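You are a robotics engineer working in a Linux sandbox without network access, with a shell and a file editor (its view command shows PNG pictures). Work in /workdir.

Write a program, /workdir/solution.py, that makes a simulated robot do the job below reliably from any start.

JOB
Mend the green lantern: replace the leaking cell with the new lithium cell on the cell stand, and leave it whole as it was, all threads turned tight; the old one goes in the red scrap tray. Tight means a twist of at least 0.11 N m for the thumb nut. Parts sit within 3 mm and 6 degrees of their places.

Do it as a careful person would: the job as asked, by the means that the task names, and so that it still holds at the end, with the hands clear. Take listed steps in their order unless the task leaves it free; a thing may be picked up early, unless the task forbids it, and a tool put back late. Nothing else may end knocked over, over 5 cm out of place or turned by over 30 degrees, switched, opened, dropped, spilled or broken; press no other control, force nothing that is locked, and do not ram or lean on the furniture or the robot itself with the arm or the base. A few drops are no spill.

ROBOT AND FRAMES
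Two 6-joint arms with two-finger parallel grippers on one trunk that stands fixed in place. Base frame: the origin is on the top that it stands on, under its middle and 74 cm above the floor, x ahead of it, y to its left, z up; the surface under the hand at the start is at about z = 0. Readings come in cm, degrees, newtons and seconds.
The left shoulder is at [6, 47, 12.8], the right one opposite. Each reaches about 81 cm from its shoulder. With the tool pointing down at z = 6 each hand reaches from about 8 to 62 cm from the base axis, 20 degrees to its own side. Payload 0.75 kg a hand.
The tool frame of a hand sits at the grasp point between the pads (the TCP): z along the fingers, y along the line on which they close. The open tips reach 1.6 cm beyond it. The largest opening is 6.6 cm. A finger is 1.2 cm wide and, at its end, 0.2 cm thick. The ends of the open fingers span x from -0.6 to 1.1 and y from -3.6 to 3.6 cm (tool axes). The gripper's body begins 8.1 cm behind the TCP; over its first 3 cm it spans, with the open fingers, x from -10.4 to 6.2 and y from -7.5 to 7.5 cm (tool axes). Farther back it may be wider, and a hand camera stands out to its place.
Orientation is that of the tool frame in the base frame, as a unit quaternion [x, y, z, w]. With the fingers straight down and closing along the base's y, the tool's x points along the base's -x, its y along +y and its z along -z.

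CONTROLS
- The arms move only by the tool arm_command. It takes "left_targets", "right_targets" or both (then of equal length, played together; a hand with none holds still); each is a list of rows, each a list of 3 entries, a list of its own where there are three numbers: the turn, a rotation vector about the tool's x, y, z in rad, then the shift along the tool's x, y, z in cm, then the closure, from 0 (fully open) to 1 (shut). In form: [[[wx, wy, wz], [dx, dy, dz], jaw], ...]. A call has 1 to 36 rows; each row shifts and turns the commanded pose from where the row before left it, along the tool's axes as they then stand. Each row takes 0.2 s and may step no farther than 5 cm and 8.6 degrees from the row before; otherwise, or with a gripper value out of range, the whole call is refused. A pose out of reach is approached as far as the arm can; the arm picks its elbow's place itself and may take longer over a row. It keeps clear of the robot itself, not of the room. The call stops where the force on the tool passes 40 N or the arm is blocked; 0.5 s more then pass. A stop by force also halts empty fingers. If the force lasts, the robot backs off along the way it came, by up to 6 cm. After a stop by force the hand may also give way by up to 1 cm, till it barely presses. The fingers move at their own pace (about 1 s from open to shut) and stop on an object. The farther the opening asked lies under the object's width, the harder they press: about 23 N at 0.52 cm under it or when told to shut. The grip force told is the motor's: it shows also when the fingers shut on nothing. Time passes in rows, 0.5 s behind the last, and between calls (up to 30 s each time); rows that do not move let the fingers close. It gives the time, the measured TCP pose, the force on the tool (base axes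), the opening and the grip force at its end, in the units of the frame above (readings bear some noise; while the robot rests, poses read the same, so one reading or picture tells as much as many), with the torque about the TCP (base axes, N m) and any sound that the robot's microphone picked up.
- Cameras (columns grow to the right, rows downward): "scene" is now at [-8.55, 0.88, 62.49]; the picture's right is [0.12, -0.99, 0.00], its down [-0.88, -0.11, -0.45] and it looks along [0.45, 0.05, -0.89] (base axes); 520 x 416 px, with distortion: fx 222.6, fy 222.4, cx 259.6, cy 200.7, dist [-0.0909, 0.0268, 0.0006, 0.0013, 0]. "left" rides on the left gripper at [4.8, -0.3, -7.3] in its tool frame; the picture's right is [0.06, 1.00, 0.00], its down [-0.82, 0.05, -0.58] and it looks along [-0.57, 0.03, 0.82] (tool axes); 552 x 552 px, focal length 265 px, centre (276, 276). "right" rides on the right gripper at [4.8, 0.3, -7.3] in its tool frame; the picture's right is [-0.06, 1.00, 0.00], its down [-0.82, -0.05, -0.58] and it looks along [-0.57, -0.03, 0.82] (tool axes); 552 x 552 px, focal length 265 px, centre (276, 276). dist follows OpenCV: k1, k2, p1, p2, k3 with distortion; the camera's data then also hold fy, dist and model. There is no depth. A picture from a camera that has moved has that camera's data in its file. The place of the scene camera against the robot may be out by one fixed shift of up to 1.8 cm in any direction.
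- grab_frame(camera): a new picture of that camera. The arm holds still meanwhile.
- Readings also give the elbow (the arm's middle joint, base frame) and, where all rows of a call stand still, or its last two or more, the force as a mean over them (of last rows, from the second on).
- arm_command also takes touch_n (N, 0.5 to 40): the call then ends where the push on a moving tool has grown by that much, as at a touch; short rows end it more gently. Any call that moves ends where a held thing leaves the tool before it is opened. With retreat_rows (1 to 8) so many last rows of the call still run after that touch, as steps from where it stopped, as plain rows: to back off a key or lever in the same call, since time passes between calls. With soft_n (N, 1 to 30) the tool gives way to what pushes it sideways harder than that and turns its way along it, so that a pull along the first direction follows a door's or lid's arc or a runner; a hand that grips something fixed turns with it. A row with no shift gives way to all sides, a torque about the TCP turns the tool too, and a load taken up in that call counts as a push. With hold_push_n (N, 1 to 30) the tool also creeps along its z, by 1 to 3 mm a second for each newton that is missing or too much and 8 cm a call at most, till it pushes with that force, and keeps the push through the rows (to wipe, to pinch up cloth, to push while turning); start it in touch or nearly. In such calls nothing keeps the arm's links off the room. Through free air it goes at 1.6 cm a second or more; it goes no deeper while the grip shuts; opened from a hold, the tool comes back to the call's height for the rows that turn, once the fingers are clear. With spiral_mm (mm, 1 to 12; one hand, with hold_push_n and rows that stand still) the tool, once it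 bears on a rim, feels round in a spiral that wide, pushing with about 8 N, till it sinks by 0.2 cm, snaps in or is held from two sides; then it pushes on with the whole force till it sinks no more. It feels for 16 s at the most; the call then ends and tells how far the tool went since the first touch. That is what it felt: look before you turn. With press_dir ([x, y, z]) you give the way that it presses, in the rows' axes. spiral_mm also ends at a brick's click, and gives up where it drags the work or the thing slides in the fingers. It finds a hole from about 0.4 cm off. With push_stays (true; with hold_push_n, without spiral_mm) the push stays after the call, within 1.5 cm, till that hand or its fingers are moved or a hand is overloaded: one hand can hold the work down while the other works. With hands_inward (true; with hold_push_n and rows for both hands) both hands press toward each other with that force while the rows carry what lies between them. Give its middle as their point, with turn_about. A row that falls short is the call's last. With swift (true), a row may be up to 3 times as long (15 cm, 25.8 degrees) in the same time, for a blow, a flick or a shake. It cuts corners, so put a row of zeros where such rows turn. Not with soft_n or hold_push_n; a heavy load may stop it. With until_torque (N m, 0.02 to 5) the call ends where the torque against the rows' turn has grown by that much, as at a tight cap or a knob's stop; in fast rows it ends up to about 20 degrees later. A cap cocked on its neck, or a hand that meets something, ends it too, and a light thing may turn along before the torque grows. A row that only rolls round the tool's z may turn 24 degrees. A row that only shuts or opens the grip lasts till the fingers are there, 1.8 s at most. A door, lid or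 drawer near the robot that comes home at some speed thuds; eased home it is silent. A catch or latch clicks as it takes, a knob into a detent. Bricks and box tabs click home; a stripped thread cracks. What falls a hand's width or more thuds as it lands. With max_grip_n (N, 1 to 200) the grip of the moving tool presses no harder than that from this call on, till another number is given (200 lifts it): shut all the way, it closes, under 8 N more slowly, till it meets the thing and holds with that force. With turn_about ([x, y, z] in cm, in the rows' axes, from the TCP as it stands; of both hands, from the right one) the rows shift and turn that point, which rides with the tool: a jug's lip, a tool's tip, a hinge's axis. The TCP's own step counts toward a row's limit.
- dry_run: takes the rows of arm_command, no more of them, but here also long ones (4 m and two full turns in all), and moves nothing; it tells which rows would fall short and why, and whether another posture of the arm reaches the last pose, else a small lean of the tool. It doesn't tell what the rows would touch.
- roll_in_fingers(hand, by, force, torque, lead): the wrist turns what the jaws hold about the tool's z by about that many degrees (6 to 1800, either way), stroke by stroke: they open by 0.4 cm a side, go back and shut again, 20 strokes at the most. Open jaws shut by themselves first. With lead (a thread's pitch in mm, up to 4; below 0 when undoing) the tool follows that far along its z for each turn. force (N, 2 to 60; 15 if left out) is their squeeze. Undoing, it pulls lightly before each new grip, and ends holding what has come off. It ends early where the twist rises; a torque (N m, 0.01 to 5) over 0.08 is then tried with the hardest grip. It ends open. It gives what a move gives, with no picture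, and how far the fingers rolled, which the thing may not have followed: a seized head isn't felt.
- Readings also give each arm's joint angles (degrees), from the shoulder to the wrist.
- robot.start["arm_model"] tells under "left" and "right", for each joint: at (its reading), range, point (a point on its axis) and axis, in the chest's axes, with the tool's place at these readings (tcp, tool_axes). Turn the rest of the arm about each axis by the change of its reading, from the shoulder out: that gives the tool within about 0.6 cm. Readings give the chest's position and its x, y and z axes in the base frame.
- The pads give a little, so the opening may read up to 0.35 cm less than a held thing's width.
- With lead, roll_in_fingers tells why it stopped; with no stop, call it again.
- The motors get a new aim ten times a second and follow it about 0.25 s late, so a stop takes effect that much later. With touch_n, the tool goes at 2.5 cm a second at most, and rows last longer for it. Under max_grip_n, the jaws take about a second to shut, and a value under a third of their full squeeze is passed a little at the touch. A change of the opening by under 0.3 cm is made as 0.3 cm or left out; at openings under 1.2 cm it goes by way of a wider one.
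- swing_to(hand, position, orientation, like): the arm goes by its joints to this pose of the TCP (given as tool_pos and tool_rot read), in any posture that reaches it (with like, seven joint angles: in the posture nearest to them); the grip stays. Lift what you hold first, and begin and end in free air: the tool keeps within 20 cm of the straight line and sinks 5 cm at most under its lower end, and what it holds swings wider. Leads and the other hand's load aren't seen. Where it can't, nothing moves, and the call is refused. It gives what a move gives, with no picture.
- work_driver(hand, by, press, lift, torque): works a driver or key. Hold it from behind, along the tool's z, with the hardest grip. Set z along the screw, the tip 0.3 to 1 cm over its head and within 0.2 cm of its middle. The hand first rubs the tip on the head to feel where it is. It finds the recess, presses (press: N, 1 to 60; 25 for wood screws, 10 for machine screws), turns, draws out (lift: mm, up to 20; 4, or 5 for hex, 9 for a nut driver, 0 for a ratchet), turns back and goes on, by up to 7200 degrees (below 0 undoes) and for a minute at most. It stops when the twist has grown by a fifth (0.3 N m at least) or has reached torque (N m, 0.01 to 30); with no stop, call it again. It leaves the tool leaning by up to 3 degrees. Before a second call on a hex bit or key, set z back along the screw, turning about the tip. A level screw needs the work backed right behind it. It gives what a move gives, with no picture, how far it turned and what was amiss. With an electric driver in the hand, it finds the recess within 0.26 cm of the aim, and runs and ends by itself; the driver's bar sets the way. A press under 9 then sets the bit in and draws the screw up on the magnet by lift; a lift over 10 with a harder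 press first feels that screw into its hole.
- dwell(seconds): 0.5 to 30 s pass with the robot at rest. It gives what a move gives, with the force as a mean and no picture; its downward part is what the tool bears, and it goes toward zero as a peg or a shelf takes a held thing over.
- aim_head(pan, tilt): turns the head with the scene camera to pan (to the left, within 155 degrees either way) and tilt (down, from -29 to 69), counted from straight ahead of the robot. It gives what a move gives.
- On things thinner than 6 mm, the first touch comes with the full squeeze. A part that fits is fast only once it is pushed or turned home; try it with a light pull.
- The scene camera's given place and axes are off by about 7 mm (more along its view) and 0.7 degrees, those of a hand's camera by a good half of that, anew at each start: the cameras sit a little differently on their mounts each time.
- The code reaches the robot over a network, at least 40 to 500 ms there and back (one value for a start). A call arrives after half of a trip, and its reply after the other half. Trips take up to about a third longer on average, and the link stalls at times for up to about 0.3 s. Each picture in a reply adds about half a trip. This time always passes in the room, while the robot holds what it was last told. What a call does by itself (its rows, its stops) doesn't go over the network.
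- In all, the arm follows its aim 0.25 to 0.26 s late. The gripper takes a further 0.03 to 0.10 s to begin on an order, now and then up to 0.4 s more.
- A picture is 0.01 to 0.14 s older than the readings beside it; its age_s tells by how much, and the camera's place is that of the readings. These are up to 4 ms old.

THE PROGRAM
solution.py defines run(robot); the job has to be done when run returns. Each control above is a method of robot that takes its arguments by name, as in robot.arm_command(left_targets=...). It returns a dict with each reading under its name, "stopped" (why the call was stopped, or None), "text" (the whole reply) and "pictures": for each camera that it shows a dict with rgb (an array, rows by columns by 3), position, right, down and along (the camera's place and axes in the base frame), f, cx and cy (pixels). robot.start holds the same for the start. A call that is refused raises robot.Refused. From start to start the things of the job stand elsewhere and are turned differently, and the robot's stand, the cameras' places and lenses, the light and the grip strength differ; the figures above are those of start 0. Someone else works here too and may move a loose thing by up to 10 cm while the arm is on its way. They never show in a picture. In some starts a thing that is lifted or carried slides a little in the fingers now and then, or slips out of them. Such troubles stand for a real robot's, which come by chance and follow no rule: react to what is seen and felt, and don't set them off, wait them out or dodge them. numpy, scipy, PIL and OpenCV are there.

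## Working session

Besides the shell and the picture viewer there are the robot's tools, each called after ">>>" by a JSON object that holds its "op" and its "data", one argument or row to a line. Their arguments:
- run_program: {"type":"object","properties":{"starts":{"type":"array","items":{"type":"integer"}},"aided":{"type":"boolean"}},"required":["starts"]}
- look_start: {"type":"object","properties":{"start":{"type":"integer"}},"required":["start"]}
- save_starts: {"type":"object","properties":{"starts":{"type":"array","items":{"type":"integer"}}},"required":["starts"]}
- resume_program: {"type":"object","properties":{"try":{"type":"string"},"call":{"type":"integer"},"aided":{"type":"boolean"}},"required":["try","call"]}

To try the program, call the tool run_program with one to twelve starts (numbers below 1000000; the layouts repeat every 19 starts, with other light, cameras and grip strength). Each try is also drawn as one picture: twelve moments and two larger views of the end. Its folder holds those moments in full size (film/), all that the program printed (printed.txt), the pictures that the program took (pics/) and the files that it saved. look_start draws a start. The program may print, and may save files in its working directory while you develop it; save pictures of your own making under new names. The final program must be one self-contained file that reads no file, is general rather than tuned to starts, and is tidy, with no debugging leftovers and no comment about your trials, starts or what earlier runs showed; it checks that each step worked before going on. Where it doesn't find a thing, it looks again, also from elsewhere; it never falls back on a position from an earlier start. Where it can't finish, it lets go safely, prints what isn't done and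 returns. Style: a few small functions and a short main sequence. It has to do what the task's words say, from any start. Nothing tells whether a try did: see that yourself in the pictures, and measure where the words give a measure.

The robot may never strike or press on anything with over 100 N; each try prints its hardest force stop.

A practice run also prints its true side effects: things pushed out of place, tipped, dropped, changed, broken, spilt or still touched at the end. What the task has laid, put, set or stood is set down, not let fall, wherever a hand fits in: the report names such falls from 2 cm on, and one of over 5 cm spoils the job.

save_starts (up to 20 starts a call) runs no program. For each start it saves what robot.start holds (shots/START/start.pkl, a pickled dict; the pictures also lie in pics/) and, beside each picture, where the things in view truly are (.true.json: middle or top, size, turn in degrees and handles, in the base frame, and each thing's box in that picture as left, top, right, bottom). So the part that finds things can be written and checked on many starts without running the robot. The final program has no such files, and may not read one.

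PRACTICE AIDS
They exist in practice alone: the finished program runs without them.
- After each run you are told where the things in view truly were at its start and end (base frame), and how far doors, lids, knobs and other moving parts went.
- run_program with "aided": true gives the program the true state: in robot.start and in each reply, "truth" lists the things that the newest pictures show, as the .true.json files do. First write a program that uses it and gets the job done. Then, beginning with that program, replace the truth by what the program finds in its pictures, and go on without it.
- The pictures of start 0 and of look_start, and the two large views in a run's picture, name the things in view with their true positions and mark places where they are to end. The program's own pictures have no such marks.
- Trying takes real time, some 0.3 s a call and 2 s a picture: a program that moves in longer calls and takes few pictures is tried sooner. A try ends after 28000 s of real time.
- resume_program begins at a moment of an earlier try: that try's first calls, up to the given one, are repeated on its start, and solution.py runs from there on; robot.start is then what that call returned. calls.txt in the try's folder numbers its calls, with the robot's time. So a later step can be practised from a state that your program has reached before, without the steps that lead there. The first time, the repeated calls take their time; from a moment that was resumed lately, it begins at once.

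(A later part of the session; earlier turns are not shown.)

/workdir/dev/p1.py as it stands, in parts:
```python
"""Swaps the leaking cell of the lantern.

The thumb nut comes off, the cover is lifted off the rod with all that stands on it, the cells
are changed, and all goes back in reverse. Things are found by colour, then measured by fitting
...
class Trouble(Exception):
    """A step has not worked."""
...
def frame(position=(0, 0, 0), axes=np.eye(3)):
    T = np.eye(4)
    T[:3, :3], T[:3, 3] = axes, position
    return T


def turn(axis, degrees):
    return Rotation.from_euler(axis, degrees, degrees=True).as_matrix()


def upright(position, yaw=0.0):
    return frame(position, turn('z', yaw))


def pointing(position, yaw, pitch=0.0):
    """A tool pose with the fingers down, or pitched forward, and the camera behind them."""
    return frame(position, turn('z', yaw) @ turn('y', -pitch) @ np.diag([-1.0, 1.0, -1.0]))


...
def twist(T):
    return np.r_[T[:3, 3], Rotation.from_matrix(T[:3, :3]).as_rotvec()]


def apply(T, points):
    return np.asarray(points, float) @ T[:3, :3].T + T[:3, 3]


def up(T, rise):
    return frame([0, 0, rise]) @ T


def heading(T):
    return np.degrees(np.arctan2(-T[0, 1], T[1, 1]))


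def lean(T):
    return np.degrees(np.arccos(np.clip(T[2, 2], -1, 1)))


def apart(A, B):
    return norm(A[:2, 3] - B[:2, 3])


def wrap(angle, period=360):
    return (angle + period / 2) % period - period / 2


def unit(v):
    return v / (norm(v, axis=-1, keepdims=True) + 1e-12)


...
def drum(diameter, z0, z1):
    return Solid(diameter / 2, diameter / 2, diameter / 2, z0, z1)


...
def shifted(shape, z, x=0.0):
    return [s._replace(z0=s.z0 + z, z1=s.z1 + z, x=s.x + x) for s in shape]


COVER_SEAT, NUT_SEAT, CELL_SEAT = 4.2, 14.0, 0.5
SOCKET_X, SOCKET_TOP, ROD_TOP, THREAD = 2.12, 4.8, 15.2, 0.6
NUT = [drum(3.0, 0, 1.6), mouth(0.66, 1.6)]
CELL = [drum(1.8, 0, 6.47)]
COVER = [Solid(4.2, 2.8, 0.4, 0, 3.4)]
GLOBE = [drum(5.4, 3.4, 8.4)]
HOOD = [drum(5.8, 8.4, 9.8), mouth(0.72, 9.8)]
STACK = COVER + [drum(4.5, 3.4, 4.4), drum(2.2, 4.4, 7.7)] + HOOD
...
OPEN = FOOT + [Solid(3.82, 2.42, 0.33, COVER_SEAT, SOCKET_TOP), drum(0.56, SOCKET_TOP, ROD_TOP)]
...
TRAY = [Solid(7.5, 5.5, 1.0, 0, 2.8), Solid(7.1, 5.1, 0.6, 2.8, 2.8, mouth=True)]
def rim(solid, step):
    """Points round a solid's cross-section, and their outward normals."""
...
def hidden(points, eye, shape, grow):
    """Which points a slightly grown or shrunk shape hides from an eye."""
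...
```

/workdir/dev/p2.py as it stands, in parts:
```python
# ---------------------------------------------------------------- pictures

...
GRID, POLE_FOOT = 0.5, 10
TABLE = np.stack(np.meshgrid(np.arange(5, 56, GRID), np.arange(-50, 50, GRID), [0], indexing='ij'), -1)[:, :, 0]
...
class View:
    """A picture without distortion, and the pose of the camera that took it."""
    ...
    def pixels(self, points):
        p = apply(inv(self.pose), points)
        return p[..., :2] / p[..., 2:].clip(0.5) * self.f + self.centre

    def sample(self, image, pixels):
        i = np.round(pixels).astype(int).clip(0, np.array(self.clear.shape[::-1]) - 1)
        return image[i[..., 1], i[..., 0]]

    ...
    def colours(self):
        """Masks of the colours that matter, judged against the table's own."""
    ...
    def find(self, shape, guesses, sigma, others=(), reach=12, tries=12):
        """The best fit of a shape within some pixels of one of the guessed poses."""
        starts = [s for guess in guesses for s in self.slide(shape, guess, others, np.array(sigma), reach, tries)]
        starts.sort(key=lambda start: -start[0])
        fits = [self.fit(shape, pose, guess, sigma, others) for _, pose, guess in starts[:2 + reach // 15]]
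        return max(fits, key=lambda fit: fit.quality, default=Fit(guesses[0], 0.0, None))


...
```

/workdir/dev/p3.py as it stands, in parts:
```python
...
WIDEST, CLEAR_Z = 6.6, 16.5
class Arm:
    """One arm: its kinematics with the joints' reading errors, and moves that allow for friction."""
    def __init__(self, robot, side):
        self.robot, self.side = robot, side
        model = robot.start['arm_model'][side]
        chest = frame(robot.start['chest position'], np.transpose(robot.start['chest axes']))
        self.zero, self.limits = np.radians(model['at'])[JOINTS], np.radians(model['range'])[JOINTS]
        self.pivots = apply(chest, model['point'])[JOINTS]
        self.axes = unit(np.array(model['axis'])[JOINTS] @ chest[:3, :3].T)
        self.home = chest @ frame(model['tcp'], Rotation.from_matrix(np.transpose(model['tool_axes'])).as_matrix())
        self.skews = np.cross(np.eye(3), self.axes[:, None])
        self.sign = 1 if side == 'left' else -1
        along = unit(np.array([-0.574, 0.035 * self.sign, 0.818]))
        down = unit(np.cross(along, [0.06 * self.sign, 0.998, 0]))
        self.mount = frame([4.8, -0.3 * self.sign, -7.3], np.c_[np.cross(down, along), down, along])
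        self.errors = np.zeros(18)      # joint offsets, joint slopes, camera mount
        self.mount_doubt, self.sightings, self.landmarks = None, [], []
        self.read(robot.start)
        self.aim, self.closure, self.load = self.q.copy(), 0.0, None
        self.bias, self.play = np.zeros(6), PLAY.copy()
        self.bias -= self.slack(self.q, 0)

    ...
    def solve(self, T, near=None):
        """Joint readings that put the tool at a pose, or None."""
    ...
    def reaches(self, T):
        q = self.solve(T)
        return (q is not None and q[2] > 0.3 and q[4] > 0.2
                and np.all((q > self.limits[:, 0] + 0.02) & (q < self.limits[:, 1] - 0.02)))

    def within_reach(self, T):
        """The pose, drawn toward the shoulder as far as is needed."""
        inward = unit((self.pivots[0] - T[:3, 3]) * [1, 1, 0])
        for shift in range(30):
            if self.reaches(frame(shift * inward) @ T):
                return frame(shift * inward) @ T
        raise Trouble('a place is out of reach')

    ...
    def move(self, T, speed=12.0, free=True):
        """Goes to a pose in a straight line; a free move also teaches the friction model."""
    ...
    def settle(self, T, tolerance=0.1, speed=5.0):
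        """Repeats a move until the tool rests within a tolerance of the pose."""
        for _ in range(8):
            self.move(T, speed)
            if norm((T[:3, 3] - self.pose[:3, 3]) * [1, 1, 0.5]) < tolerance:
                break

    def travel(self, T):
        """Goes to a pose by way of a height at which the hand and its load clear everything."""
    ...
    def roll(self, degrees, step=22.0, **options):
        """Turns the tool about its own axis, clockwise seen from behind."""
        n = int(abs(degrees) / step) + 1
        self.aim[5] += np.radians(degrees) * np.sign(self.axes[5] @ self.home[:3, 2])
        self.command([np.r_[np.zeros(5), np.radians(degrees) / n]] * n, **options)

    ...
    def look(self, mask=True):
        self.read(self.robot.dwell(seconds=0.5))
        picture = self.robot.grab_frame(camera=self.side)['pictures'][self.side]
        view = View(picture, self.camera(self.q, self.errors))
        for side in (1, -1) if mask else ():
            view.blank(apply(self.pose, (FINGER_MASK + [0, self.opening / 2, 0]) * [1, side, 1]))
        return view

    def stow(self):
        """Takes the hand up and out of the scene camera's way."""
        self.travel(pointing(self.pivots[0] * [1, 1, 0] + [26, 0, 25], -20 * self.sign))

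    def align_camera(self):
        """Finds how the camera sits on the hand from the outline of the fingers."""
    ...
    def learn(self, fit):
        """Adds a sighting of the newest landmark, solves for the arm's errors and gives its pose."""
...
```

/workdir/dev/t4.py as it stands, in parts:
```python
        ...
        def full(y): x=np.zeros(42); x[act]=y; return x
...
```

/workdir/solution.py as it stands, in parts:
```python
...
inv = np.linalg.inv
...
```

```bash
cd /workdir && cat > dev/p4.py <<'EOF'
# ---------------------------------------------------------------- things on the table

def ring(colour, radius, z, n=8):
    return [(colour, radius * np.cos(a), radius * np.sin(a), z) for a in np.arange(n) * 2 * np.pi / n]


def pairs(colour, toward, beside, z):
    return [(colour, toward, beside, z), (colour, toward, -beside, z)]


# Colour marks: (colour, cm toward the camera, cm to the side, height).
STACK_MARKS = (pairs('green', 1.5, 1.6, 9.8) + pairs('green', 0, 2.2, 9.8) + pairs('dark', 2.8, 1.5, 0.4)
               + pairs('other', 0, 4.5, 9.8) + [('green', 2.2, 0, 9.8), ('other', -4.5, 0, 9.8)])
LANTERN_MARKS = [(c, a, b, z + COVER_SEAT) for c, a, b, z in STACK_MARKS] + pairs('green', 2.8, 0.8, 0.4)
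BASE_MARKS = pairs('green', 2.6, 1.2, 0.5) + pairs('green', 2.6, 1.2, 3) + ring('green', 2.7, 4.2) + ring('other', 6.5, 2, 6)
NUT_MARKS = ring('dark', 0.9, 1.6, 6) + pairs('dark', 1.2, 0.5, 0.6) + ring('other', 2.8, 0.8, 6)
NEW_MARKS = sum((pairs('blue', 0.9, 0.3, z) for z in (0.6, 1.7, 2.8, 3.9)), pairs('other', 0, 1.8, 1.5) + pairs('other', 0, 1.8, 4))
OLD_MARKS = ring('brown', 0.65, 6.47, 6) + pairs('table', 0, 1.8, 6.4)
TRAY_MARKS = ring('red', 2, 1) + ring('red', 4.5, 1.5) + ring('red', 6.5, 2, 16)

PAD = np.array([0.25, 0, 0.9])      # the middle of the grip in the tool frame
HAND = np.array([[(-10.4, -7.5, -24), (6.2, 7.5, -8.1)], [(3, -2.5, -9), (6.5, 2.5, -6)],
                 [(-3, -7, -8.1), (3, 7, -2)], [(-1.5, -4, -2), (1.6, 4, 1.6)]])
POLE = [drum(7, 0, 45)]
GOOD_FIT, WORK_SPAN = 0.55, 48.5


class Thing:
    """A thing that stands on the table, has a seat (x, z) on the lantern, or is held."""

    def __init__(self, name, shape, marks, width=0.0, grip=0.0, seat=None):
        self.name, self.shape, self.marks = name, shape, marks
        self.width, self.grip, self.seat = width, grip, seat
        self.pose = self.held = None
        self.top = max(s.z1 for s in shape)
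        self.round = shape[0].hx == shape[0].hy

    @property
    def place(self):
        return self.pose[:3, 3]


class Bench:
    """What is known of the table, and the ways of looking at it."""

    def __init__(self, robot):
        self.robot = robot
        self.arms = [Arm(robot, 'left'), Arm(robot, 'right')]
        self.lantern = Thing('lantern', OPEN, LANTERN_MARKS, 5.8, 13.3)
        self.nut = Thing('thumb nut', NUT, NUT_MARKS, 3.0, 1.25, (0, NUT_SEAT))
        self.stack = Thing('cover', STACK, STACK_MARKS, 5.6, 2.6, (0, COVER_SEAT))
        self.old = Thing('leaking cell', CELL, OLD_MARKS, 1.8, 6.0, (SOCKET_X, CELL_SEAT))
        self.kept = Thing('sound cell', CELL, NEW_MARKS, 1.8, 6.0, (-SOCKET_X, CELL_SEAT))
        self.new = Thing('new cell', CELL, NEW_MARKS, 1.8, 5.7)
        self.tray = Thing('tray', TRAY, TRAY_MARKS)
        self.things = [self.lantern, self.nut, self.stack, self.old, self.kept, self.new, self.tray]
        self.arm = self.home = self.overview = None
        self.scene_shift = np.zeros(3)

    def parts(self, thing):
        return [thing] + [t for t in self.things if t.seat and thing is self.lantern]

    def outline(self, thing):
        """A thing's shape, with all that sits on it."""
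        return thing.shape + [s for t in self.parts(thing)[1:] for s in shifted(t.shape, t.seat[1], t.seat[0])]

    def others(self, thing):
        for arm in self.arms:
            if arm.load:
                self.note(arm.load, arm.pose @ arm.load.held)
        return [(t.shape, t.pose) for t in self.things if t.pose is not None and t not in self.parts(thing)]

    def note(self, thing, pose):
        thing.pose = pose
        for part in self.parts(thing)[1:]:
            part.pose = pose @ frame([part.seat[0], 0, part.seat[1]])

    def nearest_arm(self, place):
        return min(self.arms, key=lambda arm: arm.span(place))

    def survey(self, pan=0):
        """Takes a picture of the whole table, with the hands out of the way."""
        for arm in self.arms:
            arm.stow()
        self.robot.aim_head(pan=pan, tilt=56)
        picture = self.robot.grab_frame(camera='scene')['pictures']['scene']
        axes = np.transpose([picture['right'], picture['down'], picture['along']])
        self.overview = View(picture, frame(picture['position'] + self.scene_shift, axes))

    def spot(self, view, thing):
        """A rough pose from the thing's colours, or None."""
        marks = BASE_MARKS if thing is self.lantern and not self.stack.seat else thing.marks
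        place, score = view.spot(marks, 0.0)
        return upright(place, 0 if thing.pose is None else heading(thing.pose)) if score > 0.7 else None

    def search(self, thing):
        """Looks for a thing all over the table."""
        for pan in (0, 20, -20):
            self.survey(pan)
            pose = self.spot(self.overview, thing)
            if pose is not None:
                return self.note(thing, pose)
        raise Trouble(f'the {thing.name} is nowhere to be seen')

    def fit(self, view, thing, guess, tilt=0.005, wide=False):
        yaws = range(-80, 100, 20) if wide and not thing.round else [0]
        rough = 0.15 + 20 * tilt if wide else 0.15
        sigma = [1.5 if wide else 0.4] * 2 + [rough, tilt, tilt, 0.01 if thing.round else 0.15]
        return view.find(self.outline(thing), [guess @ upright([0, 0, 0], yaw) for yaw in yaws], sigma,
                         self.others(thing), 50 if wide else 14)

    def recognise(self, view, thing, tilt=0.005):
        """The fit of a thing where it was, or else wherever its colours show it."""
        fit = self.fit(view, thing, thing.pose, tilt)
        if fit.quality < GOOD_FIT + 0.1:
            guesses = [g for g in (thing.pose, self.spot(view, thing)) if g is not None]
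            fit = max([fit] + [self.fit(view, thing, g, tilt, True) for g in guesses], key=lambda f: f.quality)
        return fit

    def measure(self, view, thing):
        """Notes the pose of a standing thing; tells whether the picture shows it."""
        if thing.seat and not self.measure(view, self.lantern):
            return False
        fit = self.fit(view, thing, thing.pose) if thing.seat else self.recognise(view, thing)
        if fit.quality > GOOD_FIT:
            grip = frame([0, 0, thing.grip])
            self.note(thing, upright((fit.pose @ grip)[:3, 3], heading(fit.pose)) @ inv(grip))
            if thing is self.nut and thing.seat:
                thing.seat = (0, thing.place[2] - self.lantern.place[2])
        return fit.quality > GOOD_FIT

    def locate(self, arm, thing, yaw=None):
        """Goes over a thing and measures it; if it is not there, looks from elsewhere."""
        for tries in range(7):
            was = thing.pose
            way = arm.bearing(thing.place) + [0, 40, -40][tries % 3] if yaw is None or tries else yaw
            height = CLEAR_Z + max(3.0, arm.load.held[2, 3] if arm.load else 0)
            pitch = np.clip(2 * (arm.span(thing.place) - 52), 0, 25)
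            arm.travel(arm.within_reach(pointing([*thing.place[:2], height], way, pitch)))
            if self.measure(arm.look(), thing):
                if apart(was, thing.pose) < 3:
                    return
            elif tries % 3 == 1:
                self.search(self.lantern if thing.seat else thing)
        raise Trouble(f'the {thing.name} cannot be made out')

    def calibrate(self, arm, thing):
        """Learns the errors of an arm's readings from several views of a standing thing."""
        for other in self.arms:
            other.stow()
        if arm.mount_doubt is None:
            arm.align_camera()
        good = 0
        for side, pitch, back, z in 2 * [(0, 0, 5, 24), (-70, 0, 5, 23), (-70, 25, 6, 20), (-20, -12, 1, 21),
                                         (0, 28, 10, 20), (20, 0, 2, 20), (70, 25, 6, 20), (70, -5, 4, 23)]:
            yaw = arm.bearing(thing.place) + side
            tool = arm.within_reach(pointing(thing.place * [1, 1, 0] + turn('z', yaw) @ [-back, 0, z], yaw, pitch))
            arm.travel(tool)
            fit = self.recognise(arm.look(), thing, 0.06 if len(arm.sightings) < 5 else 0.02)
            if fit.quality < GOOD_FIT:
                continue
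            if not good or (good > 3 and apart(fit.pose, thing.pose) > 1):
                arm.landmarks.append([*fit.pose[:2, 3], heading(fit.pose)])
            self.note(thing, arm.learn(fit))
            good += 1
            if good == 8:
                return
        self.search(thing)
        raise Trouble(f'the {arm.side} hand does not see the {thing.name} well')

    def pinpoint(self, arm, point):
        """Measures the lantern from three sides, to place one of its points exactly."""
        self.locate(arm, self.lantern)
        above, weights, places, yaws = apply(self.lantern.pose, point), [], [], []
        for side in (-100, 0, 100):
            arm.travel(pointing([*above[:2], 19], arm.bearing(above) + side))
            view = arm.look()
            fit = self.fit(view, self.lantern, self.lantern.pose)
            places.append(apply(fit.pose, point))
            if fit.quality < GOOD_FIT or norm(places[-1] - above) > 0.6:
                raise Trouble('the lantern has moved')
            ray = unit(places[-1] - view.pose[:3, 3])
            weights.append(np.eye(3) - 0.9 * np.outer(ray, ray))
            yaws.append(wrap(heading(fit.pose) - heading(self.lantern.pose)))
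        place = np.linalg.solve(sum(weights), sum(w @ p for w, p in zip(weights, places)))
        self.note(self.lantern, upright(place, heading(self.lantern.pose) + np.mean(yaws)) @ frame(-np.array(point)))

    def clutter(self, ignore=None):
        """For each point of the table, how far the nearest thing is."""
        view = self.overview
        free = view.sample(view.colours['table'], view.pixels(TABLE))
        if ignore:
            eye = view.pose[:3, 3] - ignore.place
            free |= hidden(TABLE.reshape(-1, 3) - ignore.place, eye, [drum(13, -1, 7), drum(9, 7, 17)], 0).reshape(free.shape)
        free = cv2.medianBlur(free.astype(np.uint8), 3)
        return GRID * cv2.distanceTransform(np.pad(free, 1), cv2.DIST_L2, 5)[1:-1, 1:-1]

    def free_place(self, thing, near, spans):
        """A clear place for a thing, close to a point and within some arms' spans."""
        self.survey()
        radius = thing.shape[0].hx + 3.5
        margins = [self.clutter(thing if thing is self.lantern else None) - radius,
                   norm(TABLE, axis=2) - 16, 42 - TABLE[..., 0]]
        for arm, span in spans:
            margins += [span - arm.span(TABLE), arm.span(TABLE) - 26]
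        for other in self.things:
            if other is not thing and other.pose is not None and not other.seat:
                gap = 14 if other.top > 8 else radius + other.shape[0].hy
                margins.append(norm((TABLE - other.place)[..., :2], axis=2) - gap)
        score = np.min(margins, axis=0).clip(None, 0) - 0.03 * norm((TABLE - near)[..., :2], axis=2)
        return TABLE.reshape(-1, 3)[score.argmax()]

    def roomiest(self, arm, thing, tools):
        """The first of some tool poses that is in reach and leaves room round the hand, or None."""
        points = np.vstack([apply(pose, np.c_[p, np.full(len(p), z)]) for shape, pose in self.others(thing) + [(POLE, np.eye(4))]
                            for s in shape for p in [rim(s, 1.0)[0]] for z in np.arange(s.z1, s.z0, -2)])

        def room(tool):
            p = apply(inv(tool), points)[:, None]
            return min(1.5, np.maximum(HAND[:, 0] - p, p - HAND[:, 1]).max(2).min())

        return max((T for T in tools if arm.reaches(T) and arm.reaches(up(T, 4))), key=room, default=None)


EOF
cat > dev/p5.py <<'EOF'
# ---------------------------------------------------------------- handling

SIDES = (0, 25, -25, 50, -50, 80, -80, 120, -120, 160, -160)
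PECKS = [(0, 0), (0, 0)] + [(0.16 * np.cos(a), 0.16 * np.sin(a)) for a in np.radians([0, 180, 60, 240, 120, 300])]


def gripping(thing, pose, yaw, pitch=0):
    return pointing(apply(pose, [0, 0, thing.grip]), yaw, pitch) @ frame(-PAD)


def least_pitch(arm, thing, places):
    """How far the hand has to lean outward to take a thing to some places, or None."""
    for pitch in (0, 15, 30, 45):
        if all(arm.reaches(up(gripping(thing, frame(p), arm.bearing(p), pitch), 7)) for p in places):
            return pitch
    return None


def socket_yaws(bench, x):
    """Headings at which the rod passes between the fingers, behind a cell."""
    return heading(bench.lantern.pose) + (180 if x > 0 else 0) + np.array([0, 12, -12])


def choose_grasp(bench, arm, thing, pitch, yaw):
    bearing = arm.bearing(thing.place)
    if yaw is not None:
        yaws = [yaw]
    elif thing is bench.stack:
        yaws = [bearing + wrap(heading(thing.pose) - bearing, 180)]
    elif thing.seat and thing.seat[0]:
        yaws = socket_yaws(bench, thing.seat[0])
    else:
        yaws = bearing + np.array(SIDES[:3] if pitch or thing.seat else SIDES)
    tools = [gripping(thing, thing.pose, way, pitch) for way in yaws]
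    tool = next(filter(arm.reaches, tools), None) if thing.seat else bench.roomiest(arm, thing, tools)
    if tool is None:
        raise Trouble(f'the {thing.name} is out of reach')
    return tool


def check_hold(bench, arm):
    """Measures how the load sits in the fingers, and gives the picture."""
    thing, view = arm.load, arm.look()
    shape, others = (COVER, GLOBE + HOOD) if thing is bench.stack else (bench.outline(thing), [])
    guess, grip = arm.pose @ thing.held, frame([0, 0, thing.grip])
    sigma = [0.3, 0.3, 0.3, 0.06, 0.06, 0.01 if thing.round else 0.03]
    fit = view.find(shifted(shape, -thing.grip), [guess @ grip], sigma, [(others, guess)], 30, 40)
    if fit.quality < GOOD_FIT - 0.1 or abs(arm.opening - thing.width) > 0.6:
        raise Trouble(f'the {thing.name} is not in the hand')
    thing.held = inv(arm.pose) @ fit.pose @ inv(grip)
    return view


def bring(arm, pose):
    """The tool pose that puts the load at a pose."""
    return pose @ inv(arm.load.held)


def load_height(arm):
    return (arm.pose @ arm.load.held)[2, 3]


def pick(bench, arm, thing, pitch=0, yaw=None):
    """Takes a thing and lifts it a little."""
    arm.grip(WIDEST)
    bench.locate(arm, thing)
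    headroom = up(np.eye(4), max(s.z1 for s in bench.outline(thing)) - thing.grip + 2)
    arm.travel(arm.within_reach(headroom @ choose_grasp(bench, arm, thing, pitch, yaw)))
    arm.grip(thing.width + 1.5)
    was = thing.pose
    if not bench.measure(arm.look(), thing) or apart(was, thing.pose) > 1:
        raise Trouble(f'the {thing.name} has moved')
    tool = choose_grasp(bench, arm, thing, pitch, yaw)
    arm.settle(arm.within_reach(headroom @ tool), 0.15)
    arm.settle(tool, 0.12, 3.0)
    arm.grip(0)
    if abs(arm.opening - thing.width) > 0.5:
        raise Trouble(f'the fingers have missed the {thing.name}')
    arm.load, thing.held, thing.seat = thing, inv(arm.pose) @ thing.pose, None
    arm.move(up(tool, 2), 2.0)
    check_hold(bench, arm)


def lower(arm, pose, beyond=0.4):
    """Lowers the load until it rests at a pose; tells whether it got there."""
    for press in (beyond, beyond + 0.6):
        arm.move(up(bring(arm, pose), -press), 1.5, free=False)
        if load_height(arm) < pose[2, 3] + 0.15:
            return True
    return False


def release(bench, arm):
    """Lets go of the load and draws the fingers up off it."""
    thing, tool = arm.load, arm.pose
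    at = tool @ thing.held
    bench.note(thing, upright(at[:3, 3], heading(at)))
    arm.move(tool, 2.0, free=False)
    arm.load = thing.held = None
    arm.grip(thing.width + 1.5)
    arm.move(arm.within_reach(up(tool, max(s.z1 for s in bench.outline(thing)) - thing.grip + 2.5)), 4.0)


def set_down(bench, arm, place):
    """Stands the load on the table or in the tray."""
    thing = arm.load
    yaws = arm.bearing(place) + np.array(SIDES[:5]) - heading(inv(thing.held))
    tool = bench.roomiest(arm, thing, [bring(arm, upright(place, yaw)) for yaw in yaws])
    if tool is None:
        raise Trouble(f'the place for the {thing.name} is out of reach')
    pose = tool @ thing.held
    arm.travel(up(tool, 2))
    check_hold(bench, arm)
    arm.settle(up(bring(arm, pose), 1), 0.2)
    lower(arm, pose)
    release(bench, arm)
    if not bench.measure(arm.look(), thing):
        raise Trouble(f'the {thing.name} does not stand where it was put')


def insert(bench, arm, seat, entry, yaws):
    """Threads the load onto the rod or into a socket, which it meets at some height over its seat."""
    thing = arm.load
    poses = [upright(apply(bench.lantern.pose, [seat[0], 0, seat[1]]), yaw) for yaw in yaws]
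    pose = next((p for p in poses if arm.reaches(bring(arm, p))), poses[0])
    arm.travel(up(bring(arm, pose), CLEAR_Z - seat[1]))
    fit = bench.fit(check_hold(bench, arm), bench.lantern, bench.lantern.pose)
    if fit.quality < GOOD_FIT - 0.15 or apart(fit.pose, bench.lantern.pose) > 0.5:
        raise Trouble('the lantern has moved')
    arm.settle(up(bring(arm, pose), entry + 1.2), 0.2)
    for shift in PECKS:
        check_hold(bench, arm)
        aim = frame([*shift, 0]) @ pose
        arm.settle(up(bring(arm, aim), entry + 0.6), 0.07)
        arm.move(up(bring(arm, aim), entry - 1.3), 1.5, free=False)
        if load_height(arm) < pose[2, 3] + entry - 0.35:
            return pose
        arm.move(up(bring(arm, aim), entry + 0.8), 3.0)
    raise Trouble(f'the {thing.name} does not go in')


def move_lantern(bench, goal):
    """Carries the whole lantern by its hood, just above the table."""
    arm, lantern = bench.arm, bench.lantern
    pitch = least_pitch(arm, lantern, [lantern.place, goal[:3, 3]])
    if pitch is None:
        raise Trouble('the lantern is out of reach')
    far = max(lantern.pose, goal, key=lambda pose: arm.span(pose[:3, 3]))
    pick(bench, arm, lantern, pitch, arm.bearing(far[:3, 3]) + wrap(heading(lantern.pose) - heading(far)))
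    arm.move(up(bring(arm, goal), 1.5), 4.0)
    check_hold(bench, arm)
    arm.settle(up(bring(arm, goal), 1), 0.3)
    lower(arm, goal)
    release(bench, arm)
    bench.locate(arm, lantern)


def stroke(bench, degrees, push, **stop):
    """Turns the nut, pressing the lantern onto the table so that it cannot turn along."""
    arm, nut = bench.arm, bench.nut
    tool = pointing(nut.place + [0, 0, nut.grip + PAD[2]], arm.bearing(nut.place) + 165 * np.sign(degrees))
    arm.travel(up(tool, 0.3 if apart(arm.pose, tool) < 0.6 else 3))
    arm.settle(tool, 0.15)
    arm.grip(0)
    if abs(arm.opening - nut.width) > 0.5:
        raise Trouble('the fingers have missed the thumb nut')
    start = arm.q[5]
    arm.roll(0, hold_push_n=push)
    arm.roll(degrees, hold_push_n=push, **stop)
    stopped, turned = bool(arm.stopped), np.degrees(abs(arm.q[5] - start))
    arm.grip(nut.width + 1.5)
    arm.move(up(arm.pose, 0.6), 3.0)
    arm.roll(-turned * np.sign(degrees))
    if not bench.measure(arm.look(), nut):
        bench.locate(arm, nut)
    return stopped


def nut_gap(bench):
    return bench.nut.seat[1] - NUT_SEAT


# ---------------------------------------------------------------- the steps

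def find_things(bench):
    """find the lantern, the new cell and the tray"""
    bench.survey()
    for thing in (bench.lantern, bench.new, bench.tray):
        pose = bench.spot(bench.overview, thing)
        bench.search(thing) if pose is None else bench.note(thing, pose)
    bench.arm = bench.nearest_arm(bench.lantern.place)
    rough = bench.lantern.place
    bench.calibrate(bench.arm, bench.lantern)
    if norm(bench.lantern.place - rough) < 4:
        bench.scene_shift += bench.lantern.place - rough
        for thing in (bench.new, bench.tray):
            bench.note(thing, frame(bench.lantern.place - rough) @ thing.pose)
    bench.home = bench.lantern.pose


def draw_lantern_near(bench):
    """bring the lantern within easy reach"""
    arm, lantern = bench.arm, bench.lantern
    bench.locate(arm, lantern)
    if arm.span(lantern.place) > WORK_SPAN or norm(lantern.place) < 14:
        move_lantern(bench, upright(bench.free_place(lantern, lantern.place, [(arm, WORK_SPAN - 1)]), heading(lantern.pose)))
        bench.calibrate(arm, lantern)


def shelf(bench, thing):
    arm, lantern = bench.arm, bench.lantern
    return bench.free_place(thing, lantern.place + 15 * unit(arm.pivots[0] - lantern.place), [(arm, WORK_SPAN)])


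def take_off_nut(bench):
    """take off the thumb nut"""
    arm, nut = bench.arm, bench.nut
    if not nut.seat:
        return bench.locate(arm, nut)
    place = shelf(bench, nut)
    bench.locate(arm, nut)
    arm.grip(nut.width + 1.5)
    for _ in range(14):
        gap = nut_gap(bench)
        stroke(bench, -330, 8 if gap < 0.1 else 6)
        if gap > THREAD - 0.07:
            break
    pick(bench, arm, nut)
    set_down(bench, arm, place)


def take_off_cover(bench):
    """lift off the cover with all that stands on it"""
    arm, stack = bench.arm, bench.stack
    if not stack.seat:
        return bench.locate(arm, stack)
    place = shelf(bench, stack)
    pick(bench, arm, stack)
    arm.move(up(arm.pose, CLEAR_Z - load_height(arm)), 3.0)
    set_down(bench, arm, place)


def tell_cells_apart(bench):
    """find the leaking cell"""
    arm, rust = bench.arm, {}
    arm.grip(WIDEST)
    bench.locate(arm, bench.lantern)
    for side in (90, -90):
        yaw = heading(bench.lantern.pose) + side
        tool = pointing(bench.lantern.place + [0, 0, 19], yaw)
        if arm.reaches(tool):
            arm.travel(tool)
            view = arm.look()
            if bench.measure(view, bench.lantern):
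                for x in (SOCKET_X, -SOCKET_X):
                    top = apply(bench.lantern.pose, [(x + a, b, CELL_SEAT + z) for _, a, b, z in ring('', 0.65, 6.47, 16)])
                    r, _, b = view.sample(view.tone, view.pixels(top)).T
                    rust[x] = np.median(r - b)
                break
    if not rust or np.ptp(list(rust.values())) < 0.15:
        raise Trouble('neither cell looks leaky')
    bench.old.seat, bench.kept.seat = (max(rust, key=rust.get), CELL_SEAT), (min(rust, key=rust.get), CELL_SEAT)
    bench.note(bench.lantern, bench.lantern.pose)


def ready(bench, arm):
    """Gets an arm to work with, the other out of its way."""
    for other in bench.arms:
        if other is not arm:
            other.stow()
    if not arm.sightings:
        bench.calibrate(arm, min(bench.lantern, bench.tray, key=lambda thing: arm.span(thing.place)))
    return arm


def tray_place(bench, arm):
    """The point of the tray's floor nearest to an arm that is still well inside."""
    inside = apply(inv(bench.tray.pose), arm.pivots[0]).clip([-3, -1, 0.4], [3, 1, 0.4])
    return apply(bench.tray.pose, inside)


def scrap_old_cell(bench):
    """put the leaking cell in the tray"""
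    arm, old, tray = bench.arm, bench.old, bench.tray
    if old.seat and least_pitch(arm, old, [tray.place]) != 0:
        helper = bench.nearest_arm(tray.place)
        place = bench.free_place(old, tray.place, [(arm, 52), (helper, 62)])
        pick(bench, arm, old)
        set_down(bench, arm, place)
    if not old.seat:
        arm = ready(bench, bench.nearest_arm(tray.place))
    bench.locate(arm, tray)
    pitch = least_pitch(arm, old, [old.place, tray_place(bench, arm)])
    pick(bench, arm, old, pitch)
    bench.locate(arm, tray)
    set_down(bench, arm, tray_place(bench, arm))


def fit_new_cell(bench):
    """put the new cell in the lantern"""
    arm, new = bench.arm, bench.new
    if least_pitch(arm, new, [new.place]) != 0:
        helper = ready(bench, bench.nearest_arm(new.place))
        place = bench.free_place(new, new.place, [(arm, 50), (helper, 62)])
        pick(bench, helper, new, least_pitch(helper, new, [new.place, place]))
        set_down(bench, helper, place)
    seat = (-bench.kept.seat[0], CELL_SEAT)
    bench.pinpoint(ready(bench, arm), [seat[0], 0, SOCKET_TOP])
    pick(bench, arm, new)
    pose = insert(bench, arm, seat, SOCKET_TOP - CELL_SEAT, socket_yaws(bench, seat[0]) - heading(inv(new.held)))
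    arm.settle(up(bring(arm, pose), 1.2), 0.3, 3.0)
    lower(arm, up(pose, 0.3), 0.0)
    release(bench, arm)
    new.seat = seat
    bench.locate(arm, new)


def fit_cover(bench):
    """put the cover back with all that stands on it"""
    arm, stack = bench.arm, bench.stack
    bench.pinpoint(arm, [0, 0, ROD_TOP])
    pick(bench, arm, stack)
    yaw = heading(bench.lantern.pose)
    pose = insert(bench, arm, (0, COVER_SEAT), 7.9, [yaw, yaw + 180])
    arm.move(up(bring(arm, pose), 1.5), 2.5, free=False)
    check_hold(bench, arm)
    arm.settle(up(bring(arm, pose), 1.2), 0.1)
    if not lower(arm, pose):
        raise Trouble('the cover does not go home')
    release(bench, arm)
    stack.seat = (0, COVER_SEAT)
    bench.locate(arm, stack)


def fit_nut(bench):
    """put the thumb nut on the rod"""
    arm, nut = bench.arm, bench.nut
    bench.pinpoint(arm, [0, 0, ROD_TOP])
    pick(bench, arm, nut)
    seat = (0, NUT_SEAT + THREAD)
    insert(bench, arm, seat, ROD_TOP - seat[1], [arm.bearing(bench.lantern.place) - heading(inv(nut.held))])
    release(bench, arm)
    nut.seat = seat
    bench.locate(arm, nut)


def tighten_nut(bench):
    """turn the thumb nut tight"""
    bench.locate(bench.arm, bench.nut)
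    bench.arm.grip(bench.nut.width + 1.5)
    for _ in range(10):
        if stroke(bench, 330, 6 if nut_gap(bench) > 0.15 else 12, until_torque=0.2, step=22 if nut_gap(bench) > 0.15 else 6):
            return
    raise Trouble('the thumb nut does not get tight')


def put_lantern_back(bench):
    """stand the lantern where it was"""
    lantern = bench.lantern
    if apart(lantern.pose, bench.home) > 2.5 or abs(wrap(heading(lantern.pose) - heading(bench.home))) > 15:
        move_lantern(bench, bench.home)


STEPS = [find_things, draw_lantern_near, take_off_nut, take_off_cover, tell_cells_apart, scrap_old_cell,
         fit_new_cell, fit_cover, fit_nut, tighten_nut, put_lantern_back]
EOF
cat > dev/hook.py <<'EOF'


# ======== development harness ========
import pickle, json, os, sys, time, traceback
np.set_printoptions(suppress=True, linewidth=220, precision=2)
class DEV: calls = 0; pics = []; truth = {}; reply = None; clock = 0
def say(*a): print(f'{DEV.calls:4d}', *[np.round(x, 2) if isinstance(x, (np.ndarray, float, np.floating)) else x for x in a], file=open('log.txt', 'a'))
class Proxy:
    def __init__(s, r): s.r = r; s.start = r.start; s.Refused = r.Refused
    def __getattr__(s, name):
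        def call(**kw):
            DEV.calls += 1; r = getattr(s.r, name)(**kw)
            if 'truth' in r and name == 'grab_frame': DEV.truth = r['truth']
            extra = [l for l in r['text'].split('\n') if l.strip() and not l.startswith(('left_', 'right_', 'clock', 'chest', 'head', 'left joints', 'right joints'))]
            if name != 'grab_frame':
                DEV.reply = r; DEV.clock = r.get('clock')
                if extra or r.get('stopped'): say('   !!', name, r.get('stopped'), *extra)
            else: DEV.pic = r['pictures'][kw['camera']]
            return r
        return call
NAMES = {'lantern': 'lantern base', 'cover': 'cell cover', 'new cell': 'lithium cell', 'sound cell': 'lithium cell', 'tray': 'scrap tray'}
def true_of(thing):
    c = [t for t in DEV.truth if t['name'] == NAMES.get(thing.name, thing.name) and 'centre' in t]
    if not c or thing.pose is None: return ''
    t = min(c, key=lambda t: norm(np.array(t['centre'][:2]) - thing.place[:2]))
    return f"true {t['centre'][:2]} z{t['foot_top_z'][0]} yaw {t['yaw']} tilt {t['tilt']}"
def wrap_(cls, name, after):
    g = globals(); f = getattr(cls, name) if cls else g[name]
    def w(*a, **k):
        out = f(*a, **k); after(out, *a, **k); return out
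    setattr(cls, name, w) if cls else g.__setitem__(name, w)
def _move(out, s, T, speed=12, free=True):
    A = s.pose; say(' ', s.side[0], 'move' if free else 'PUSH', T[:3, 3], 'err', A[:3, 3] - T[:3, 3], np.degrees(twist(inv(T) @ A)[3:]).round(1), 'F', DEV.reply[s.side + '_ft_force'], 'w', s.opening)
wrap_(Arm, 'move', _move)
wrap_(Arm, 'grip', lambda o, s, w: say(' ', s.side[0], 'grip', w, '->', s.opening, DEV.reply[s.side + '_grasp_force'], s.pose[:3, 3]))
wrap_(Arm, 'roll', lambda o, s, d, *a, **k: say(' ', s.side[0], 'roll', d, k, 'q7', np.degrees(s.q[5]), s.pose[:3, 3], 'F', DEV.reply[s.side + '_ft_force'], 'T', s.torque, s.opening))
def _look(v, s, mask=True):
    v.n = len(DEV.pics); DEV.pics.append(dict(rgb=cv2.imencode('.png', v.rgb)[1], f=v.f, pose=v.pose, tool=s.pose, opening=s.opening, side=s.side, call=DEV.calls, truth=DEV.truth, fits=[], clear=np.packbits(v.clear)))
wrap_(Arm, 'look', _look)
def _find(fit, v, shape, guesses, sigma, others=(), *a, **k):
    if hasattr(v, 'n'): DEV.pics[v.n]['fits'].append(dict(shape=[tuple(s) for s in shape], pose=fit.pose, quality=fit.quality, guesses=guesses, sigma=sigma, others=[([tuple(s) for s in sh], p) for sh, p in others]))
    say('    fit #%s' % getattr(v, 'n', ''), 'n%d' % len(shape), 'wide' if len(guesses) > 1 or sigma[0] > 1 else '', 'q', fit.quality, fit.pose[:3, 3], 'd', fit.pose[:3, 3] - guesses[0][:3, 3], 'yaw', heading(fit.pose), 'lean', lean(fit.pose))
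wrap_(View, 'find', _find)
wrap_(View, 'spot', lambda o, *a: say('    spot', o[0], float(o[1])))
wrap_(Bench, 'measure', lambda o, s, v, t: say('  measure', t.name, o, t.place, heading(t.pose), t.seat and np.array(t.seat), true_of(t)))
wrap_(Bench, 'pinpoint', lambda o, s, a, p: say('  pinpoint', s.lantern.place, heading(s.lantern.pose), true_of(s.lantern)))
wrap_(Bench, 'calibrate', lambda o, s, a, t: say('  calibrated', a.side, np.degrees(a.errors[:12]), t.place, heading(t.pose), true_of(t)))
wrap_(Bench, 'free_place', lambda o, s, t, *a: say('  free place', t.name, o))
wrap_(None, 'check_hold', lambda o, b, a: say('  hold', a.load.name, apply(a.load.held, [0, 0, a.load.grip]), 'axis', np.degrees(a.load.held[:2, 2]), true_of(a.load), 'z', load_height(a)))
_Trouble_init = Trouble.__init__
def _ti(s, *a): _Trouble_init(s, *a); say('TROUBLE', *a)
Trouble.__init__ = _ti
def dump(b, k):
    ix = lambda t: None if t is None else b.things.index(t)
    arms = [{**{n: v for n, v in vars(a).items() if n != 'robot'}, 'load': ix(a.load)} for a in b.arms]
    things = [{n: v for n, v in vars(t).items() if n not in ('shape', 'marks')} for t in b.things]
    rest = {n: v for n, v in vars(b).items() if isinstance(v, (np.ndarray, float, int, bool))}
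    pickle.dump(dict(arms=arms, things=things, rest=rest, arm=b.arms.index(b.arm) if b.arm else None, calls=DEV.calls), open(f'state{k}.pkl', 'wb'))
def restore(b, path):
    st = pickle.load(open(path, 'rb')); DEV.calls = st['calls']
    for a, d in zip(b.arms, st['arms']): vars(a).update(d); a.load = None if d['load'] is None else b.things[d['load']]
    for t, d in zip(b.things, st['things']): vars(t).update({n: v for n, v in d.items() if n not in ('grip', 'width')})
    vars(b).update(st['rest']); b.arm = b.arms[st['arm']]
def _step(k, f):
    def w(b):
        dump(b, k) if not os.path.exists(f'state{k}.pkl') else None
        say(f'=== step {k} {f.__name__} clock {DEV.clock}'); return f(b)
    w.__doc__, w.__name__ = f.__doc__, f.__name__
    return w
STEPS[:] = [_step(k, f) for k, f in enumerate(STEPS)]
if RESUME:
    STEPS[:] = STEPS[RESUME[1]:]
    wrap_(Bench, '__init__', lambda o, b, r: restore(b, f'/workdir/runs/{RESUME[0]}/state{RESUME[1]}.pkl'))
_run = globals().get('run')
def run(robot):
    t0 = time.process_time()
    try:
        if _run: _run(Proxy(robot))
        else:
            b = Bench(Proxy(robot))
            for f in STEPS: f(b)
    except Exception:
        say('CRASH', traceback.format_exc()); print(traceback.format_exc()[-300:])
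    finally:
        say('END cpu', time.process_time() - t0, 'pics', len(DEV.pics)); pickle.dump(DEV.pics, open('pics.pkl', 'wb'))
EOF
cat > dev/mk.sh <<'EOF'
#!/bin/bash
# usage: mk.sh [run step] [extra.py]; builds the development solution
cd /workdir
R=None; [ -n "$2" ] && R="('$1', $2)"
{ cat dev/p1.py dev/p2.py dev/p3.py dev/p4.py dev/p5.py; [ -n "$3" ] && cat $3; echo "RESUME = $R"; cat dev/hook.py; } > solution.py
python3 -m py_compile solution.py
[ -n "$2" ] && python3 -c "import pickle; print('resume at call', pickle.load(open('runs/$1/state$2.pkl','rb'))['calls'])"
true
EOF
chmod +x dev/mk.sh && dev/mk.sh
```

```text
(no output)
```

>>> {"op": "run_program", "data": {
  "starts": [5],
  "aided": true
}}

```text
start 5: the program ran to its end; ended at 510 s after 256 calls; force stops 0; side effects: none; picture: runs/018_start5/film.png
truly, at the start (base frame, cm): lantern base middle [26.3, -6.7, 7.6], turned -95.0 degrees; lithium cell middle [34.4, -13.9, 3.3], turned 84.0 degrees; cell cover middle [26.3, -6.7, 5.9], turned -95.0 degrees; reflector disc middle [26.3, -6.7, 8.1], turned -95.0 degrees; diode tower middle [26.3, -6.7, 10.3], turned -95.0 degrees; lantern globe middle [26.3, -6.7, 10.1], turned -95.0 degrees; lantern hood middle [26.3, -6.7, 13.0], turned -95.0 degrees; thumb nut middle [26.3, -6.7, 14.8], turned -95.0 degrees; red scrap tray top [32.5, -30.0, 0.4], turned -90.0 degrees; scrap tray middle [32.5, -30.0, 1.4], turned -90.0 degrees; light bulb middle [25.0, -53.0, 2.9], turned -8.0 degrees; cell stand middle [32.0, 20.0, 1.0], turned -90.0 degrees
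truly, at the end (base frame, cm): lantern base middle [27.1, -6.1, 7.6], turned -82.0 degrees; lithium cell middle [26.8, -4.1, 3.8], turned -82.0 degrees; lithium cell middle [34.4, -13.9, 3.3], turned 84.0 degrees; cell cover middle [13.9, -12.7, 1.7], turned -103.0 degrees; reflector disc middle [13.9, -12.7, 3.9], turned -103.0 degrees; lantern globe middle [13.8, -12.7, 5.9], turned -103.0 degrees; lantern hood middle [13.8, -12.7, 8.8], turned -103.0 degrees; thumb nut middle [19.9, -19.8, 0.8], turned 64.0 degrees; leaking cell middle [33.1, -30.4, 1.3], turned 106.0 degrees; red scrap tray top [32.5, -30.0, 0.4], turned -90.0 degrees; scrap tray middle [32.5, -30.0, 1.4], turned -90.0 degrees; light bulb middle [25.0, -53.0, 2.9], turned -8.0 degrees; cell stand middle [32.0, 20.0, 1.0], turned -90.0 degrees; leaflet middle [60.9, -3.7, 13.3], turned -95.0 degrees; travel adapter middle [45.0, 7.0, 2.3], turned -82.0 degrees
in scrap_old_cell
    set_down(bench, arm, tray_place(bench, arm))
    ~~~~~~~~^^^^^^^^^^^^^^^^^^^^^^^^^^^^^^^^^^^^
  File "solution.py", line 900, in set_down
    raise Trouble(f'the {thing.name} does not stand where it was put')
<run_path>.Trouble: the leaking cell does not stand where it was put
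```

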